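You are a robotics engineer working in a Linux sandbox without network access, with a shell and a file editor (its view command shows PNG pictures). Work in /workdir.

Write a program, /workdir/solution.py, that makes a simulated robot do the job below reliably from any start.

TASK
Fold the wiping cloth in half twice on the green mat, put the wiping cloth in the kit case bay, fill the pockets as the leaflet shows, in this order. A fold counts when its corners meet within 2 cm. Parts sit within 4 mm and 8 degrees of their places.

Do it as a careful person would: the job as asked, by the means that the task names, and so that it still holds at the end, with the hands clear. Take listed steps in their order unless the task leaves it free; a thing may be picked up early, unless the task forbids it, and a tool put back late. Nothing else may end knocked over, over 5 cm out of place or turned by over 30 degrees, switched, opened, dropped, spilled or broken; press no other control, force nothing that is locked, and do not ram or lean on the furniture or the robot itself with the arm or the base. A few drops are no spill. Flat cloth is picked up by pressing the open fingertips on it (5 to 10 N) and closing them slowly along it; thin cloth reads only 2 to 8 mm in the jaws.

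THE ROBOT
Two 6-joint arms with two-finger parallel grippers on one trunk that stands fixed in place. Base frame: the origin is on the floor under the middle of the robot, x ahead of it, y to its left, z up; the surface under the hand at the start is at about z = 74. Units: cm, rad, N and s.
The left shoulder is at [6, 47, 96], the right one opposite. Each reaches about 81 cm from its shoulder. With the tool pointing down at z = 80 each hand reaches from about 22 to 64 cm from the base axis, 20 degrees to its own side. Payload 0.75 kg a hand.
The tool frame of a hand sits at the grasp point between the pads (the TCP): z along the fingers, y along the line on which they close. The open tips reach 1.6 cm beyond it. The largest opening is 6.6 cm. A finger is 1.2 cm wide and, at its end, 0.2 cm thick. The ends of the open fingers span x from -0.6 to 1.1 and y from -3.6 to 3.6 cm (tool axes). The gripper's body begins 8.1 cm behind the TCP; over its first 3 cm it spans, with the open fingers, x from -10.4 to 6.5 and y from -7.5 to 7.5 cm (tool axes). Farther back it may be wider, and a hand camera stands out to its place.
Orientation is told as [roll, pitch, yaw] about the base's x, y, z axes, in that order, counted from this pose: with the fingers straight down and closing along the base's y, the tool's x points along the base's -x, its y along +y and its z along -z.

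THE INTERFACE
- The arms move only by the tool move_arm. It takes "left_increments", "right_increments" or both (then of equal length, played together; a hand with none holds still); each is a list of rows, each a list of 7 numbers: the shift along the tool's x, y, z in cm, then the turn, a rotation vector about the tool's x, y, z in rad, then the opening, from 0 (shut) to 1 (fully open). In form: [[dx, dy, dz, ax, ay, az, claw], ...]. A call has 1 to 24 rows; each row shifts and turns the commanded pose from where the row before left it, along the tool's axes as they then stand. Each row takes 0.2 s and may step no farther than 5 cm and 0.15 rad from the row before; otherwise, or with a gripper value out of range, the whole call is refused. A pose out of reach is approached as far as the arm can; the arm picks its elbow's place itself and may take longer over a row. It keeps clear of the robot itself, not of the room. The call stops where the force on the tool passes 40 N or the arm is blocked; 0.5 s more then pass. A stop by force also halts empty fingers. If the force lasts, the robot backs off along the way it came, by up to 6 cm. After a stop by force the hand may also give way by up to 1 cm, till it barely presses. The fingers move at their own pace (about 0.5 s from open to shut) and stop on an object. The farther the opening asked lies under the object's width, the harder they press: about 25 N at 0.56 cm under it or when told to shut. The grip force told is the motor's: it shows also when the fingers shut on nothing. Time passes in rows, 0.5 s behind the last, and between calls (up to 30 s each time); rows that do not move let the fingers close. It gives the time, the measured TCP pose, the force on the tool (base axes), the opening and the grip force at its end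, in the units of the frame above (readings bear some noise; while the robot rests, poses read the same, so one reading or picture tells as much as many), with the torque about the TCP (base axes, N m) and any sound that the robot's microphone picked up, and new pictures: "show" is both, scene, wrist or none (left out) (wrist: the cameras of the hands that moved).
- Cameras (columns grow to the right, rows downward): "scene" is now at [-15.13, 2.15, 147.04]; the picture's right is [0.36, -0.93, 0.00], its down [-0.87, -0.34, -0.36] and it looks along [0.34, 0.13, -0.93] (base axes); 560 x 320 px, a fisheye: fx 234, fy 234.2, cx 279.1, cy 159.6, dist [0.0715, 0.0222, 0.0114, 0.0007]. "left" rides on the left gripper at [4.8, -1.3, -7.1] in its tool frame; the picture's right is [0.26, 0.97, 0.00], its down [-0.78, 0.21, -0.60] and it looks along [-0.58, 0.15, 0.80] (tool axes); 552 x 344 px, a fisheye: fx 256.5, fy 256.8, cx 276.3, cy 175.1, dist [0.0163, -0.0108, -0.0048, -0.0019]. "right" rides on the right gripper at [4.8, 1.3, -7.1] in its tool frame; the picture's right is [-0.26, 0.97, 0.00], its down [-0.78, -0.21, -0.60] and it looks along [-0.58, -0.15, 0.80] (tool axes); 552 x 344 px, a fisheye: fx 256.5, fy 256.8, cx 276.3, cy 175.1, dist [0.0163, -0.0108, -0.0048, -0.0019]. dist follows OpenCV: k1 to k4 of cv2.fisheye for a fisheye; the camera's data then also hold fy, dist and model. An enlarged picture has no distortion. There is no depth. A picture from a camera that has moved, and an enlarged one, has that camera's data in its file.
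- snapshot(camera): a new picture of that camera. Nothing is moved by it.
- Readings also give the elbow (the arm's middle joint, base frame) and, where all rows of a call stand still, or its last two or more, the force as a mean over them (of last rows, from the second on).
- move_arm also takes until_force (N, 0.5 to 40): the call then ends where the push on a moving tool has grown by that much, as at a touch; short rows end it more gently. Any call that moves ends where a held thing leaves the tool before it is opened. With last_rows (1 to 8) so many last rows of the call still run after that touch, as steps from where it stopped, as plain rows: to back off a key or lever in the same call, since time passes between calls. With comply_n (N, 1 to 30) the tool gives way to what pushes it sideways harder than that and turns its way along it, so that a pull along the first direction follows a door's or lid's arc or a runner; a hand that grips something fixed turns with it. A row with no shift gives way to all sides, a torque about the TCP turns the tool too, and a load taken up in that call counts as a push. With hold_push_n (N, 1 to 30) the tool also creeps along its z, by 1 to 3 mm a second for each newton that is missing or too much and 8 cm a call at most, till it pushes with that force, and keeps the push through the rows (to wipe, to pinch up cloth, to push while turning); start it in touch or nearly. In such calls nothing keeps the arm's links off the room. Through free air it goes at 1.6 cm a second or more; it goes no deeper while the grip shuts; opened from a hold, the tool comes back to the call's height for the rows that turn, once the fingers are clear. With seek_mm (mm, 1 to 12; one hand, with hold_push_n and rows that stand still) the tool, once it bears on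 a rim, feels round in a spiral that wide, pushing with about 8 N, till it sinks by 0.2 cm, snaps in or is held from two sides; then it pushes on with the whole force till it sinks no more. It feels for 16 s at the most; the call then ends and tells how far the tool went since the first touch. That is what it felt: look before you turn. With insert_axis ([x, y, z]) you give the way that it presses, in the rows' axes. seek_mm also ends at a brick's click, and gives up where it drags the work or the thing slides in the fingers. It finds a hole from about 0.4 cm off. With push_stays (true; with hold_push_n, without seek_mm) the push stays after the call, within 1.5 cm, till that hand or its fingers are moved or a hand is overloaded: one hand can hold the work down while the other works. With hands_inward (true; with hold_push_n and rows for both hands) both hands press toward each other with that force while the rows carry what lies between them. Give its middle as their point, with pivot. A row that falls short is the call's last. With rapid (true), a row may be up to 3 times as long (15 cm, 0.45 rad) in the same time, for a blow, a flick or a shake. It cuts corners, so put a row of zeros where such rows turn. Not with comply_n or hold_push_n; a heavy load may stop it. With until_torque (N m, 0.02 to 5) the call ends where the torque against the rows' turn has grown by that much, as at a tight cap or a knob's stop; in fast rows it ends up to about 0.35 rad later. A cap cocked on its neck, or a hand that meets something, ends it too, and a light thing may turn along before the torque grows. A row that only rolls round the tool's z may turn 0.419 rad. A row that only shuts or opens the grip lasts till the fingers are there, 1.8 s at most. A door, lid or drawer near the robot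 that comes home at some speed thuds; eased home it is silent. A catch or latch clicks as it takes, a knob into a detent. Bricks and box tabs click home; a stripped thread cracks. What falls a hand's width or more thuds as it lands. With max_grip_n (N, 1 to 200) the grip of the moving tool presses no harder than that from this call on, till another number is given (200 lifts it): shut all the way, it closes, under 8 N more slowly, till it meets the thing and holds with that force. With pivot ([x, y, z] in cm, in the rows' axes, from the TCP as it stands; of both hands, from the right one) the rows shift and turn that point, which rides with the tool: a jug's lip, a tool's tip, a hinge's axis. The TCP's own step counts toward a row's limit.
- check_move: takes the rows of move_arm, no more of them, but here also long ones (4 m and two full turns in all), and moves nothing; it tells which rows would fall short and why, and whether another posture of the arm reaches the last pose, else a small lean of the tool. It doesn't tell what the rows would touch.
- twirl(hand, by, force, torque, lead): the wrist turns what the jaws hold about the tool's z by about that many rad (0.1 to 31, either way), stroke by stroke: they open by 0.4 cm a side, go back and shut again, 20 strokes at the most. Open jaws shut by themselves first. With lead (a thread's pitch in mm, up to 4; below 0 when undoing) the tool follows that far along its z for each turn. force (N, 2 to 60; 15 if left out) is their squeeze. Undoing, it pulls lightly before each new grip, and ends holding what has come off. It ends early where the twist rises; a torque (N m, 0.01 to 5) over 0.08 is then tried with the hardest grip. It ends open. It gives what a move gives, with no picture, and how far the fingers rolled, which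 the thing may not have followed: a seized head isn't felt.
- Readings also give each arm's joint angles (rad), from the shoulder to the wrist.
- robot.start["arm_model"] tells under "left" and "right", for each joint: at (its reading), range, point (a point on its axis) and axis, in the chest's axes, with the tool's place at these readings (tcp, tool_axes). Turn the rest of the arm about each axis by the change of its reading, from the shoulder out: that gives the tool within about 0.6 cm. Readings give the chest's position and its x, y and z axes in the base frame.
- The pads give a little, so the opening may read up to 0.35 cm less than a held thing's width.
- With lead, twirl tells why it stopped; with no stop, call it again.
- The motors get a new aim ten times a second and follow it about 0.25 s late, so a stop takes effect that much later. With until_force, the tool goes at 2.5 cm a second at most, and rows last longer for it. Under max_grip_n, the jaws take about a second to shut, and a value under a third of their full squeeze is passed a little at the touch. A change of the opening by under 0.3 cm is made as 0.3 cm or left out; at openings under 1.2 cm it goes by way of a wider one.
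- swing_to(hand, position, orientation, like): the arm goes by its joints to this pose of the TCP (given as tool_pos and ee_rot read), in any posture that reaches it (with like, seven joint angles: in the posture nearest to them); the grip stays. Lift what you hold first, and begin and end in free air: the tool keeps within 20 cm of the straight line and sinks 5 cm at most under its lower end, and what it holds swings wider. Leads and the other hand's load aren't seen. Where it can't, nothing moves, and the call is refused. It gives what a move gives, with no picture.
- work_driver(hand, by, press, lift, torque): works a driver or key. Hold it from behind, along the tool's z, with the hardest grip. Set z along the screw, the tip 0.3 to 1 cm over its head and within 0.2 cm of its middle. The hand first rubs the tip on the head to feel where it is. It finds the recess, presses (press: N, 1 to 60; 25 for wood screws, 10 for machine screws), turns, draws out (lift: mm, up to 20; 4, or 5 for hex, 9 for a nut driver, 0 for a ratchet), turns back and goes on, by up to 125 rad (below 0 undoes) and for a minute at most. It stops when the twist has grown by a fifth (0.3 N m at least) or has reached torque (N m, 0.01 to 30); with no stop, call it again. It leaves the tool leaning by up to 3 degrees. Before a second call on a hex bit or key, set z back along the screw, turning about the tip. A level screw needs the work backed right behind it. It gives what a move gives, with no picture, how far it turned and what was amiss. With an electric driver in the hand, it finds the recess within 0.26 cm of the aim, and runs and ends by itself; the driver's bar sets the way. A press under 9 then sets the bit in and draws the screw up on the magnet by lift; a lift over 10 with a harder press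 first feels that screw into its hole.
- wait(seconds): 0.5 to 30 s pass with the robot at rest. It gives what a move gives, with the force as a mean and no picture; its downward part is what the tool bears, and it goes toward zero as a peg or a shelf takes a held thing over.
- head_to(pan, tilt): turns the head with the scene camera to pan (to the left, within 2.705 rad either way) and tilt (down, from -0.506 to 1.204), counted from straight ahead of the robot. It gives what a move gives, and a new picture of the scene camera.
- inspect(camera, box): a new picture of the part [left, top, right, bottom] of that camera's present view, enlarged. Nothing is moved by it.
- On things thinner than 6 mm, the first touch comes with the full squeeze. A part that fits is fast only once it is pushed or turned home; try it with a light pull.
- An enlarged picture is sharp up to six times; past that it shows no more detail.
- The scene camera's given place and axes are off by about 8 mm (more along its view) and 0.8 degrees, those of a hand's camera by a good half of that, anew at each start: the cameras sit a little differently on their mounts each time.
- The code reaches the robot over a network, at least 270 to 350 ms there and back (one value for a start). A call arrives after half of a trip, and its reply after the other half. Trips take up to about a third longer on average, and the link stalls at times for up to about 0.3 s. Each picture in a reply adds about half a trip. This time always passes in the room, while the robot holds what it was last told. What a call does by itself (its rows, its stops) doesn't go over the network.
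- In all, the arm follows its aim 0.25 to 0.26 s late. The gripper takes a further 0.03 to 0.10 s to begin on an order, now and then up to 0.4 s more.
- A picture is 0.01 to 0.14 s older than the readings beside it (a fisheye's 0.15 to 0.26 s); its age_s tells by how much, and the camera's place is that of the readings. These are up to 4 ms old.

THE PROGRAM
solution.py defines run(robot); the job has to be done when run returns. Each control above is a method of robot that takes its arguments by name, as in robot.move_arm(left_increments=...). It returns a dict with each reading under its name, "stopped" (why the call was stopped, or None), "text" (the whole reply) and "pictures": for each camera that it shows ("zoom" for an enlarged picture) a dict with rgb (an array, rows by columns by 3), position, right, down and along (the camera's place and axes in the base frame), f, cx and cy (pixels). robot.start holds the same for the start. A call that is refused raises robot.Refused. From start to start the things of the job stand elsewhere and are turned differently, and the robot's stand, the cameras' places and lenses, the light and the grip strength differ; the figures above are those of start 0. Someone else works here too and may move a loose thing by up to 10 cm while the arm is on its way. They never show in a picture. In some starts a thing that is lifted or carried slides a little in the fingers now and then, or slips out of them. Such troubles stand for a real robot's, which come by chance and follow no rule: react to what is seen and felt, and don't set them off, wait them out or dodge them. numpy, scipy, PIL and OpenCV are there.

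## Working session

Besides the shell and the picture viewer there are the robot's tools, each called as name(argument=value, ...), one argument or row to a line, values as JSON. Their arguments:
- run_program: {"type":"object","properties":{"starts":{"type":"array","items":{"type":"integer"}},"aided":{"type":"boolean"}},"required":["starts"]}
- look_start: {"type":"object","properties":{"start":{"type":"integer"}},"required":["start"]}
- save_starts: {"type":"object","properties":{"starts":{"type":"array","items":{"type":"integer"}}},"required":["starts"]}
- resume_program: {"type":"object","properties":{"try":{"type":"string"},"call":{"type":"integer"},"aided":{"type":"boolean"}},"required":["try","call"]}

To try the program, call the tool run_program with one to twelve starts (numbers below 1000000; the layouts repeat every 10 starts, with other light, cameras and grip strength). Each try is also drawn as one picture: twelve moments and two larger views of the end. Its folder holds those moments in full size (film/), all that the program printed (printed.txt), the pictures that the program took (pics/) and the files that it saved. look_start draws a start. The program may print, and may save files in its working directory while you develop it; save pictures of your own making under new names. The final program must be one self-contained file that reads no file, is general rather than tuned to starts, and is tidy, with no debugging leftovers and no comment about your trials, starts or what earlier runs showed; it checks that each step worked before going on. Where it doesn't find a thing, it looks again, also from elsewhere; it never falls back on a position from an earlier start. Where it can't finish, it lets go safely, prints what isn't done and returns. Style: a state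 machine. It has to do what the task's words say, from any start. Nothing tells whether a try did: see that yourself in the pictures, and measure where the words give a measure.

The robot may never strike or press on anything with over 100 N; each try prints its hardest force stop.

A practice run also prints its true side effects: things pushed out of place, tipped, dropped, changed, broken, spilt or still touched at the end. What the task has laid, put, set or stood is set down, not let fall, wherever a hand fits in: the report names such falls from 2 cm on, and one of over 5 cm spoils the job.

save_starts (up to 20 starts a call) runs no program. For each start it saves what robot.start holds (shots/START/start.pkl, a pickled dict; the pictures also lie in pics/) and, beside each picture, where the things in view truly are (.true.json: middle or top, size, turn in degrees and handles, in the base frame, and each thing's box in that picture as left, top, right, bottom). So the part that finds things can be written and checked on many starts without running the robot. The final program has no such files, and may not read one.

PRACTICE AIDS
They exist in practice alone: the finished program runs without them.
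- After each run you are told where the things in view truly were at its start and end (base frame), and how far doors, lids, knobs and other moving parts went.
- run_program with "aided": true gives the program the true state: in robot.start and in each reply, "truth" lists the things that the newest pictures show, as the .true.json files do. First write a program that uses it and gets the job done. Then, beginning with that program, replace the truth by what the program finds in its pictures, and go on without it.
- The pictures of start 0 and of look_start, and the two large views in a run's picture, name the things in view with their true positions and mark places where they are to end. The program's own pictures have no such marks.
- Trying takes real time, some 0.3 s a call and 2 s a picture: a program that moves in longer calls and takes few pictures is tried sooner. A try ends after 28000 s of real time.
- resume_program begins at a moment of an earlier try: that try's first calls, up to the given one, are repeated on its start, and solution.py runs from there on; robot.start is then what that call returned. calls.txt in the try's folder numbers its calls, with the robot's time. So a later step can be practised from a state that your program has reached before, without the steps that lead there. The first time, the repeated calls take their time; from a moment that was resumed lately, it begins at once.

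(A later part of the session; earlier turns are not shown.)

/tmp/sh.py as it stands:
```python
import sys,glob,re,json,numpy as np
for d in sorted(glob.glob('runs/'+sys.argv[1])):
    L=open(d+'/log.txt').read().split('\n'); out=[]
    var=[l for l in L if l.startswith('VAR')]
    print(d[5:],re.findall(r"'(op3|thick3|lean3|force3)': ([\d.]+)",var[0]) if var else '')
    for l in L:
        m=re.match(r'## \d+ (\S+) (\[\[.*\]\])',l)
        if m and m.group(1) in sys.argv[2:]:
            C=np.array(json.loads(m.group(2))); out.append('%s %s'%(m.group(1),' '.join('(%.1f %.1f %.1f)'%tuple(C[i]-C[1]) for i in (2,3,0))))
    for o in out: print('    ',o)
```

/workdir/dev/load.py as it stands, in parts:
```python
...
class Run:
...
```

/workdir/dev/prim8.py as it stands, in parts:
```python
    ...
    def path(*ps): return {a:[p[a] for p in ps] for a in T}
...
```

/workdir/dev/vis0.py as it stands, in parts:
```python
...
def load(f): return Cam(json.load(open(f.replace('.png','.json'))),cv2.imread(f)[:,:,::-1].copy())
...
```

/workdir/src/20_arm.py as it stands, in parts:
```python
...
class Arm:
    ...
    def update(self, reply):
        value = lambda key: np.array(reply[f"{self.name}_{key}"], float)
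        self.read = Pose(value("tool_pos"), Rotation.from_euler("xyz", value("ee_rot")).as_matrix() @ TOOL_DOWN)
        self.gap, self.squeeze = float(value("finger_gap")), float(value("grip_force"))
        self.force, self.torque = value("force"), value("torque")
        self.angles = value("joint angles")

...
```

View /workdir/view/a.png

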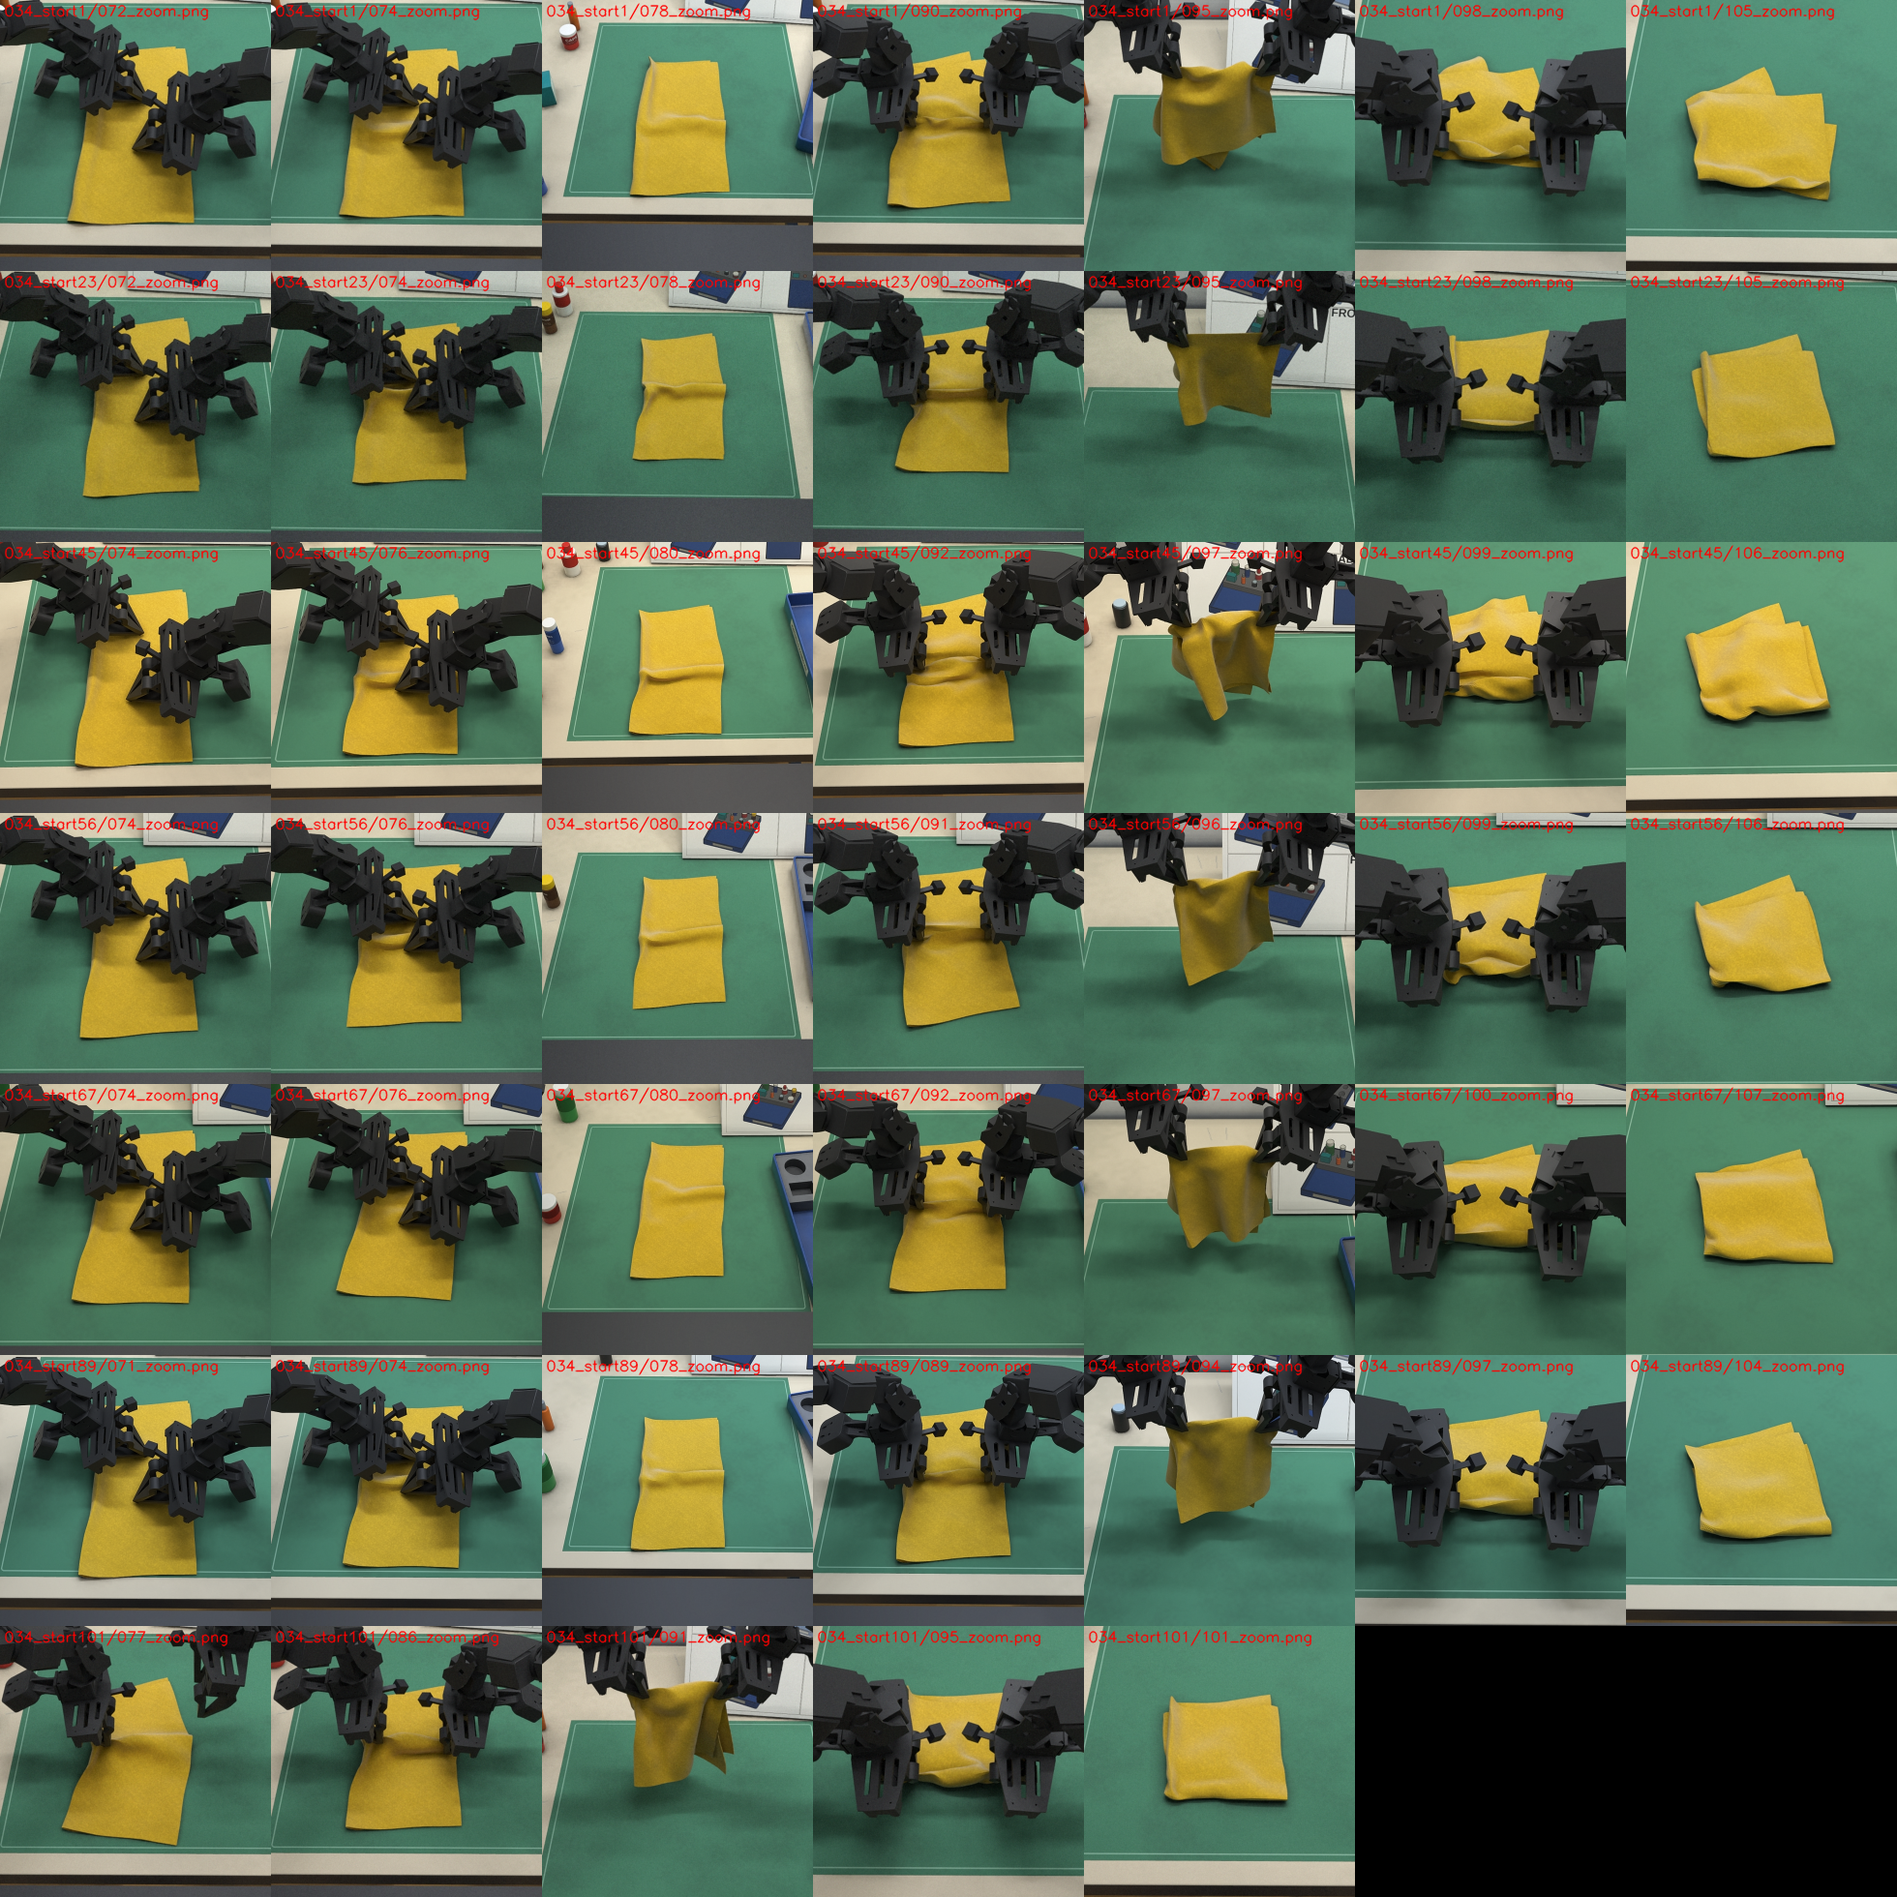

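```bash
cd /workdir && cat dev/load.py; cat /tmp/p.py; python3 /tmp/p.py '034_start1[01]?' turned ruck2 pinched;  python3 /tmp/sh.py '034_*' fold2 twisted shut3 lift3 rim3 half3 in3 bay; grep -h -E "^(under|shut)" runs/034_start*/log.txt | paste - -
```

```text
import pickle,json,glob,os,sys,cv2,numpy as np
G={}; exec(''.join(open(f).read() for f in sorted(glob.glob('/workdir/src/[1-8]*.py'))),G); globals().update(G)
np.set_printoptions(precision=2,suppress=True,linewidth=220)
class Run:
    def __init__(s,name):
        s.d='/workdir/runs/'+name+'/'; s.start=pickle.load(open(s.d+'start.pkl','rb')); s.log=pickle.load(open(s.d+'log.pkl','rb'))
        s.rig=Rig(s); s.mat,s.rig.scene_error,E=pickle.load(open(s.d+'cal.pkl','rb'))
        for a,(e,r) in zip(s.rig.arms,E): a.error,a.rise=e,r
        files=sorted(f for f in glob.glob(s.d+'pics/*.png') if not os.path.basename(f).startswith('000')); s.pics=[]
        for e in s.log:
            for c,p in e['pics'].items():
                if files: s.pics.append((e,c,p,files.pop(0)))
    def view(s,k):
        e,c,p,f=s.pics[k]; cam=e['kw'].get('camera',c); arm={a.name:a for a in s.rig.arms}.get(cam)
        return s.rig.corrected(View(dict(p,rgb=cv2.imread(f)[:,:,::-1])),arm)
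    def truth(s,k): return {t['name']:t for t in s.pics[k][0]['r'].get('truth') or []}
    def zooms(s): return [k for k,p in enumerate(s.pics) if p[1]=='zoom']
import sys,glob,re,json,numpy as np
np.set_printoptions(precision=1,suppress=True,linewidth=250)
for d in sorted(glob.glob('runs/'+sys.argv[1])):
    T=open(d+'/log.txt').read(); S={m[1]:np.array(json.loads(m[2])) for m in re.finditer(r'## \d+ (\w+) (\[\[.*?\]\])',T)}
    if sys.argv[3] not in S: continue
    var=re.search(r"VAR (.*)",T); print(d[5:],var[1][:62] if var else '')
    a=S[sys.argv[2]]
    for t in sys.argv[3:]:
        if t in S: D=S[t]-a; print('   %-9s bottom far %s near %s | top far %s near %s'%(t,D[0,:2],D[1,:2],D[3,:2],D[2,:2]))
034_start101 {'span': 0, 'op2': 6.4, 'f2': 7, 'first': 4, 'pin': 5, 'under'
   ruck2     bottom far [-0.8  3.3] near [-0.1  2.7] | top far [-1.   3.2] near [-0.1  2.8]
   pinched   bottom far [-2.7  2. ] near [2.6 0.9] | top far [-3.2  1.7] near [2.9 0.8]
034_start113 {'span': 0, 'op2': 6.4, 'f2': 7, 'first': 6, 'pin': 5, 'under'
   ruck2     bottom far [-2.   3.8] near [0.7 2.5] | top far [-2.6  3.7] near [0.8 2.8]
   pinched   bottom far [-3.8  2.5] near [3.7 1.4] | top far [-4.8  2.4] near [4.4 1.4]
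034_start1 []
     fold2 (-7.2 -13.4 0.0) (-1.9 -11.6 0.0) (2.9 -3.5 -0.1)
     twisted (10.3 -11.2 0.1) (10.4 -5.5 0.1) (4.4 1.5 0.0)
     shut3 (10.2 -11.2 0.0) (10.1 -5.3 0.1) (4.0 1.4 0.0)
     lift3 (9.5 -11.5 0.0) (9.5 -5.7 0.1) (3.8 1.0 0.0)
     rim3 (3.2 -14.6 1.7) (5.6 -10.0 0.0) (3.9 -0.4 0.0)
     half3 (1.8 -12.7 0.4) (5.7 -7.7 4.1) (2.7 -0.3 0.0)
     in3 (2.8 -13.8 1.4) (4.9 -8.0 0.2) (2.1 -0.4 0.0)
     bay (2.7 -13.8 1.6) (5.0 -7.9 0.2) (2.1 -0.4 0.0)
034_start101 []
     fold2 (-0.4 -0.5 -0.1) (0.4 -0.7 0.0) (2.8 0.3 -0.1)
     twisted (0.3 -0.6 -0.1) (0.8 0.2 0.1) (1.2 2.5 -0.1)
     shut3 (0.3 -0.6 -0.1) (0.8 0.1 0.0) (1.1 2.5 -0.1)
     lift3 (0.2 -0.5 -0.1) (0.8 0.2 0.0) (0.9 2.6 -0.1)
     rim3 (0.2 -0.6 0.0) (0.9 0.1 0.1) (1.2 2.6 0.0)
     half3 (0.3 0.1 -0.4) (0.9 0.3 0.1) (0.5 1.2 -2.3)
     in3 (0.3 0.1 -0.2) (0.9 0.5 0.0) (0.9 2.6 -0.2)
     bay (0.3 0.1 -0.2) (0.9 0.5 0.0) (0.9 2.6 -0.2)
034_start113 []
     fold2 (-1.9 -2.0 0.2) (-2.9 -1.5 0.5) (0.9 -2.1 0.0)
     twisted (2.4 -1.9 0.2) (1.6 -2.5 0.5) (2.4 0.9 0.0)
     shut3 (2.4 -1.8 0.2) (1.7 -2.4 0.5) (2.2 1.0 0.0)
     lift3 (2.4 -1.9 0.1) (1.6 -2.5 0.5) (2.3 0.9 0.0)
     rim3 (-1.5 -2.5 1.0) (-0.1 2.0 1.0) (0.3 -0.5 -1.0)
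     half3 (-2.0 -4.7 0.1) (0.0 3.3 0.0) (0.6 0.3 0.0)
     in3 (-1.8 -4.5 -0.4) (0.5 1.9 1.4) (1.3 0.6 -0.4)
     bay (-1.7 -4.7 -0.4) (0.8 0.9 1.1) (1.6 1.2 -0.4)
034_start12 []
034_start23 []
     fold2 (-0.6 0.3 -0.2) (0.1 -1.3 -0.2) (3.4 0.9 -0.2)
     twisted (-0.4 -0.5 -0.2) (1.3 -0.1 -0.2) (-0.2 3.5 -0.2)
     shut3 (-0.4 -0.5 -0.2) (1.3 -0.1 -0.2) (-0.2 3.5 -0.2)
     lift3 (-0.4 -0.6 -0.2) (1.1 -0.2 -0.2) (-0.3 3.5 -0.2)
     rim3 (-0.4 -0.5 -0.2) (1.2 -0.3 -0.2) (0.2 3.6 -0.2)
     half3 (0.0 -0.2 -0.2) (1.3 0.3 0.9) (-0.4 3.0 -1.7)
     in3 (-0.1 -0.1 -0.2) (1.3 -0.1 -0.2) (-0.2 3.7 -0.2)
     bay (-0.1 -0.1 -0.2) (1.3 0.0 -0.2) (-0.3 3.7 -0.2)
034_start30 []
     fold2 (-3.6 -2.5 0.1) (2.5 1.8 0.1) (4.4 2.2 0.0)
     twisted (2.5 -3.7 0.1) (-1.7 2.7 0.1) (-2.0 4.4 0.0)
     shut3 (2.4 -3.6 0.1) (-1.7 2.6 0.1) (-2.0 4.4 0.0)
     lift3 (2.3 -3.7 0.2) (-1.6 2.6 0.1) (-1.8 4.4 0.0)
     rim3 (11.0 -10.5 11.9) (11.6 -3.8 8.6) (9.6 3.7 0.0)
     half3 (13.4 -14.1 0.1) (9.7 -6.5 0.1) (9.5 2.9 -0.1)
     in3 (15.0 -17.2 -3.5) (11.3 -10.8 -3.8) (12.0 -0.2 -3.2)
     bay (15.1 -16.8 -3.9) (11.4 -10.3 -4.2) (12.0 0.6 -3.0)
034_start45 []
     fold2 (-0.9 -1.2 0.1) (-0.6 -0.1 0.3) (3.4 2.9 0.0)
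     twisted (1.8 -1.2 0.1) (0.7 -0.5 0.2) (-1.8 3.9 0.0)
     shut3 (2.1 -1.2 0.0) (0.6 -0.4 0.1) (-1.9 3.7 0.0)
     lift3 (2.2 -1.3 0.1) (0.6 -0.3 0.0) (-2.0 3.6 0.0)
     rim3 (1.3 -3.1 0.0) (0.1 0.9 0.0) (-1.7 6.1 0.1)
     half3 (1.6 -2.7 -0.6) (0.6 0.4 2.2) (-0.7 3.0 -0.1)
     in3 (2.4 -1.6 0.2) (-0.1 0.4 0.1) (-2.5 4.6 0.0)
     bay (2.4 -1.6 0.2) (-0.2 0.5 0.1) (-2.7 4.6 0.0)
034_start56 []
     fold2 (-0.4 -1.1 -0.2) (0.2 -0.7 0.0) (3.6 1.3 -0.2)
     twisted (0.9 -0.6 -0.2) (0.7 0.1 0.0) (-0.2 3.8 -0.2)
     shut3 (1.0 -0.6 -0.2) (0.8 0.1 0.0) (-0.3 3.8 -0.2)
     lift3 (0.9 -0.7 -0.2) (0.8 0.0 0.0) (-0.2 3.8 -0.2)
     rim3 (-1.0 -1.5 -0.1) (-0.6 1.9 -0.5) (-0.4 1.7 -3.9)
     half3 (0.8 -0.9 0.0) (-0.1 5.4 0.8) (-0.2 5.5 0.0)
     in3 (1.3 -1.3 0.0) (2.0 2.8 0.0) (0.8 6.4 0.0)
     bay (1.3 -1.3 0.0) (2.4 2.2 0.0) (0.8 6.3 0.0)
034_start67 []
     fold2 (-1.2 0.1 0.0) (1.5 0.6 0.1) (3.3 1.6 0.0)
     twisted (-0.1 -1.3 -0.1) (-0.6 1.6 0.1) (-1.3 3.4 -0.1)
     shut3 (-0.2 -1.2 -0.1) (-0.7 1.6 0.1) (-1.4 3.4 -0.1)
     lift3 (-0.3 -1.2 -0.1) (-0.8 1.7 0.0) (-1.5 3.5 -0.1)
     rim3 (0.2 -2.7 0.0) (-0.6 1.6 0.1) (-0.9 3.4 0.0)
     half3 (0.0 -0.1 -0.3) (-0.9 1.4 -0.6) (-1.4 1.9 -2.6)
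     in3 (0.7 -0.8 -0.4) (-1.1 1.7 0.0) (-1.9 3.3 -0.4)
     bay (0.7 -0.8 -0.4) (-1.0 1.7 -0.1) (-1.8 3.3 -0.4)
034_start78 []
     fold2 (-0.3 -0.1 -0.1) (3.9 3.7 -0.1) (5.3 4.7 -0.1)
     twisted (-0.1 -0.3 -0.1) (-0.8 5.8 -0.1) (-0.7 7.2 -0.2)
     shut3 (-0.1 -0.5 -0.1) (-0.6 5.8 0.0) (-0.4 7.3 -0.1)
     lift3 (-0.1 -0.7 -0.1) (-0.4 5.8 0.0) (-0.3 7.3 -0.1)
     rim3 (-2.5 -0.2 -0.3) (-0.1 2.5 -3.7) (0.0 1.9 -4.7)
     half3 (-2.1 1.2 0.0) (1.7 9.0 0.1) (2.1 8.6 0.0)
     in3 (-2.6 3.2 0.6) (2.0 7.8 0.2) (2.4 8.1 0.0)
     bay (-2.7 3.3 0.6) (1.9 7.7 0.2) (2.3 8.0 0.0)
034_start89 []
     fold2 (-0.5 -1.1 -0.1) (1.5 0.0 -0.1) (3.5 1.1 -0.2)
     twisted (1.1 -0.5 -0.1) (-0.1 1.4 -0.1) (-1.1 3.4 -0.2)
     shut3 (1.1 -0.5 -0.1) (-0.2 1.4 -0.1) (-1.3 3.3 -0.2)
     lift3 (1.2 -0.5 -0.1) (-0.3 1.2 0.0) (-1.4 3.3 -0.2)
     rim3 (1.0 -0.8 0.2) (-0.4 1.4 0.2) (-1.0 3.7 0.0)
     half3 (0.7 0.2 -0.1) (-0.4 0.9 -0.3) (-0.5 1.4 -3.0)
     in3 (0.5 0.3 -0.2) (-0.5 1.2 0.2) (-0.5 3.4 -0.2)
     bay (0.5 0.2 -0.2) (-0.6 1.2 0.2) (-0.7 3.3 -0.2)
034_start92 []
     fold2 (1.9 -15.9 -0.2) (5.3 -12.9 -0.2) (9.0 -1.3 -0.2)
under [ 2.07 -0.57 74.39]	shut [ 2.57 -0.07 74.37] 0.52
under [ 2.4  -0.75 74.26]	shut [ 2.69 -0.14 74.25] 0.7
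under [ 1.94 -0.86 74.52]	shut [ 2.52  0.2  74.47] 0.62
under [ 2.27 -0.43 74.53]	shut [ 2.71 -0.06 74.51] 0.44
under [ 1.98 -0.72 74.36]	shut [ 2.45 -0.05 74.33] 0.65
under [ 1.87 -0.32 74.27]	shut [ 2.82  0.41 74.41] 0.51
under [ 2.04 -0.93 74.34]	shut [ 2.9   0.24 74.47] 0.42
under [ 1.99 -0.87 74.19]	shut [ 2.9  -0.11 74.5 ] 0.43
under [ 2.19 -0.5  74.33]	shut [ 2.68  0.15 74.61] 0.47
under [ 1.55 -0.65 74.32]	shut [ 2.72 -0.16 74.31] 0.86
```

```bash
cd /workdir && cat > /tmp/t.py <<'E'
exec(open('/workdir/dev/load.py').read())
import re
for d in sorted(glob.glob('/workdir/runs/'+sys.argv[1])):
    T=open(d+'/log.txt').read(); m=re.search(r'## (\d+) pinched',T)
    if not m: continue
    S={k[1]:np.array(json.loads(k[2])) for k in re.finditer(r'## \d+ (\w+) (\[\[.*?\]\])',T)}
    r=Run(os.path.basename(d)); n=int(m[1]); a=r.rig.right
    D=S['pinched']-S['turned']; print(d[14:],'lag far %.1f near %.1f'%(D[0,0]-D[3,0],D[2,0]-D[1,0]),re.search(r"'op2': [\d.]+",T)[0])
    for e in r.log[n-6:n-1]:
        if e['name']!='move_arm': continue
        a.update(e['r']); P=a.pose; y=P.R[:,1]*np.sign(P.R[0,1])
        print('   ',e['n'],'hp' if 'hold_push_n' in e['kw'] else '  ',a.tip,'far finger higher by deg %.1f'%np.degrees(y[2]),'F',a.force,'Ty %.2f'%a.torque[1],'gap',a.gap,a.squeeze)
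E
python3 /tmp/t.py '034_*'
```

```text
034_start1 lag far 1.3 near 0.8 'op2': 5.8
    66    [42.45 -3.32 76.95] far finger higher by deg 0.2 F [0.5 0.8 1.7] Ty 0.05 gap 5.81 0.1
    67    [42.24 -3.85 75.47] far finger higher by deg -0.0 F [1.5 1.6 2.6] Ty 0.11 gap 5.81 0.1
    68    [42.27 -3.99 74.61] far finger higher by deg 0.1 F [0.2 0.4 2.4] Ty 0.09 gap 5.81 0.2
    69 hp [42.39 -3.91 74.56] far finger higher by deg 0.4 F [-4.2 -4.3  8.4] Ty 0.21 gap 5.81 0.3
    70 hp [42.41 -3.71 74.56] far finger higher by deg 0.4 F [-4.2 -3.2  8.2] Ty -0.04 gap 0.3 3.7
034_start101 lag far 0.5 near 0.3 'op2': 6.4
    62    [43.79 -3.05 76.81] far finger higher by deg 0.7 F [1.  1.7 2.3] Ty 0.04 gap 6.4 0.1
    63    [43.26 -3.18 75.46] far finger higher by deg 0.1 F [2.5 1.9 1.5] Ty 0.06 gap 6.4 0.1
    64    [43.32 -3.32 74.7 ] far finger higher by deg 0.1 F [0.7 1.  2. ] Ty 0.15 gap 6.4 0.0
    65 hp [43.39 -3.21 74.53] far finger higher by deg 0.2 F [-5.8 -6.6  9.1] Ty 0.05 gap 6.4 0.4
    66 hp [43.43 -3.06 74.5 ] far finger higher by deg 0.2 F [-1.4 -0.9  9.5] Ty 0.11 gap 1.06 31.6
034_start113 lag far 1.0 near 0.7 'op2': 6.4
    61    [42.78 -2.07 76.78] far finger higher by deg 0.7 F [1.2 1.4 1.9] Ty 0.08 gap 6.38 0.0
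    62    [42.34 -2.39 75.43] far finger higher by deg -0.1 F [-0.4 -0.1  1.2] Ty 0.02 gap 6.38 0.1
    63    [42.33 -2.59 74.64] far finger higher by deg -0.4 F [-3.6 -4.1  3.2] Ty 0.13 gap 6.38 0.0
    64 hp [42.51 -2.43 74.66] far finger higher by deg -0.1 F [-5.9 -7.3  9.2] Ty 0.25 gap 6.38 0.8
    65 hp [42.74 -2.18 74.66] far finger higher by deg 0.4 F [-3.8 -3.6  8.7] Ty 0.03 gap 0.84 16.3
034_start23 lag far 2.0 near 0.8 'op2': 4.6
    66    [42.95 -1.96 76.81] far finger higher by deg 0.5 F [0.9 1.  1.5] Ty 0.07 gap 4.62 0.1
    67    [42.67 -2.28 75.49] far finger higher by deg 0.4 F [0.6 1.2 2.1] Ty 0.06 gap 4.62 0.0
    68    [42.49 -2.36 74.8 ] far finger higher by deg -0.3 F [-5.4 -7.   6. ] Ty -0.09 gap 4.62 0.1
    69 hp [42.54 -2.31 74.77] far finger higher by deg -0.2 F [-3.6 -6.2  7.5] Ty 0.07 gap 4.62 0.0
    70 hp [42.59 -2.11 74.76] far finger higher by deg -0.2 F [-1.1 -1.3  7.3] Ty 0.01 gap 0.42 5.9
034_start30 lag far 0.4 near 0.2 'op2': 5.8
    66    [42.65  2.   77.01] far finger higher by deg 0.3 F [1.3 1.7 1.6] Ty 0.05 gap 5.8 0.0
    67    [42.56  1.68 75.31] far finger higher by deg 0.0 F [0.8 1.6 1.8] Ty 0.05 gap 5.8 0.1
    68    [42.42  1.51 74.57] far finger higher by deg -0.4 F [-8.1 -6.8  3.3] Ty -0.06 gap 5.8 0.1
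    69 hp [42.55  1.63 74.54] far finger higher by deg -0.3 F [-6.2 -6.5  8. ] Ty 0.01 gap 5.8 0.1
    70 hp [42.66  1.89 74.5 ] far finger higher by deg 0.1 F [-2.1 -2.6  7.2] Ty 0.10 gap 0.91 33.1
034_start45 lag far 2.4 near -0.1 'op2': 6.6
    66    [42.87 -2.07 76.65] far finger higher by deg 0.3 F [0.9 0.6 1. ] Ty 0.04 gap 6.56 0.0
    67    [42.75 -2.66 75.48] far finger higher by deg -0.1 F [-1.3 -1.7  1.1] Ty -0.05 gap 6.56 0.1
    68    [42.76 -2.71 74.62] far finger higher by deg -0.1 F [0.4 0.3 1.3] Ty 0.11 gap 6.56 0.1
    69 hp [42.92 -2.5  74.48] far finger higher by deg 0.3 F [-0.7 -0.8 10.2] Ty 0.33 gap 6.59 0.5
    70 hp [42.73 -2.37 74.48] far finger higher by deg 0.3 F [-0.3 -1.   7.9] Ty 0.07 gap 0.35 22.9
034_start56 lag far 1.5 near 0.7 'op2': 4.6
    66    [43.05 -2.28 76.83] far finger higher by deg 0.4 F [1.3 0.1 1.3] Ty 0.06 gap 4.64 0.1
    67    [42.67 -2.52 75.4 ] far finger higher by deg 0.1 F [0.6 0.9 2.2] Ty 0.09 gap 4.64 0.1
    68    [42.5  -2.74 74.57] far finger higher by deg -0.4 F [-4.6 -4.9  4.4] Ty 0.03 gap 4.64 0.1
    69 hp [42.69 -2.6  74.54] far finger higher by deg -0.1 F [-2.9 -2.7  8.5] Ty 0.10 gap 4.64 0.0
    70 hp [42.82 -2.45 74.51] far finger higher by deg -0.0 F [-1.5 -1.9  7.7] Ty -0.07 gap 0.44 7.2
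034_start67 lag far 0.6 near 0.3 'op2': 5.8
    66    [43.34 -0.35 76.94] far finger higher by deg 0.6 F [0.6 0.7 2.7] Ty 0.12 gap 5.81 0.0
    67    [42.91 -0.59 75.36] far finger higher by deg -0.0 F [-0.4  0.2  1.8] Ty 0.05 gap 5.81 0.0
    68    [42.89 -0.79 74.5 ] far finger higher by deg -0.1 F [-4.5 -5.2  2.9] Ty -0.01 gap 5.81 0.1
    69 hp [43.06 -0.61 74.44] far finger higher by deg 0.2 F [-3.4 -4.2  6.7] Ty 0.15 gap 5.81 0.8
    70 hp [43.11 -0.45 74.46] far finger higher by deg 0.1 F [-4.  -3.3  8.3] Ty -0.05 gap 0.9 33.3
034_start78 lag far 0.2 near 0.5 'op2': 6.6
    67    [42.53 -3.5  75.39] far finger higher by deg -0.2 F [-1.  -0.5  1. ] Ty 0.02 gap 6.58 0.0
    68    [42.46 -3.59 74.68] far finger higher by deg -0.2 F [-1.3 -1.3  3.2] Ty 0.07 gap 6.58 0.2
    69 hp [42.68 -3.4  74.57] far finger higher by deg 0.4 F [-1.  -0.9  9.6] Ty -0.13 gap 6.58 0.0
    70 hp [42.64 -3.35 74.57] far finger higher by deg 0.5 F [-1.7 -2.3  3.1] Ty -0.12 gap 1.69 2.0
    71 hp [43.   -2.96 74.58] far finger higher by deg 1.3 F [-3.2 -3.2  8.5] Ty 0.11 gap 0.42 12.2
034_start89 lag far 0.8 near 0.4 'op2': 4.6
    66    [42.87 -2.57 77.  ] far finger higher by deg 0.5 F [0.7 0.8 1.5] Ty 0.04 gap 4.64 0.1
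    67    [42.32 -3.07 75.19] far finger higher by deg -0.1 F [0.1 1.5 1.6] Ty 0.09 gap 4.64 0.1
    68    [42.36 -3.07 74.6 ] far finger higher by deg -0.2 F [-5.3 -5.6  3. ] Ty -0.08 gap 4.64 0.1
    69 hp [42.51 -2.92 74.58] far finger higher by deg -0.0 F [-4.2 -5.   7.4] Ty 0.10 gap 4.64 0.2
    70 hp [42.72 -2.72 74.58] far finger higher by deg 0.2 F [-1.1 -0.8  8. ] Ty 0.04 gap 0.93 33.0
034_start92 lag far 1.1 near 0.1 'op2': 4.4
    61    [42.79 -2.96 76.95] far finger higher by deg 0.5 F [0.6 0.  1.5] Ty 0.07 gap 4.37 0.1
    62    [42.27 -3.33 75.27] far finger higher by deg -0.3 F [-1.4 -0.5  1. ] Ty 0.06 gap 4.37 0.0
    63    [42.24 -3.34 74.62] far finger higher by deg -0.3 F [-2.9 -3.2  1.8] Ty 0.13 gap 4.37 0.1
    64 hp [42.5  -3.05 74.52] far finger higher by deg 0.3 F [-3.3 -3.3  7.7] Ty 0.21 gap 4.39 0.3
    65 hp [42.71 -2.87 74.51] far finger higher by deg 0.6 F [-2.9 -3.4  8.4] Ty -0.02 gap 0.3 2.7
```

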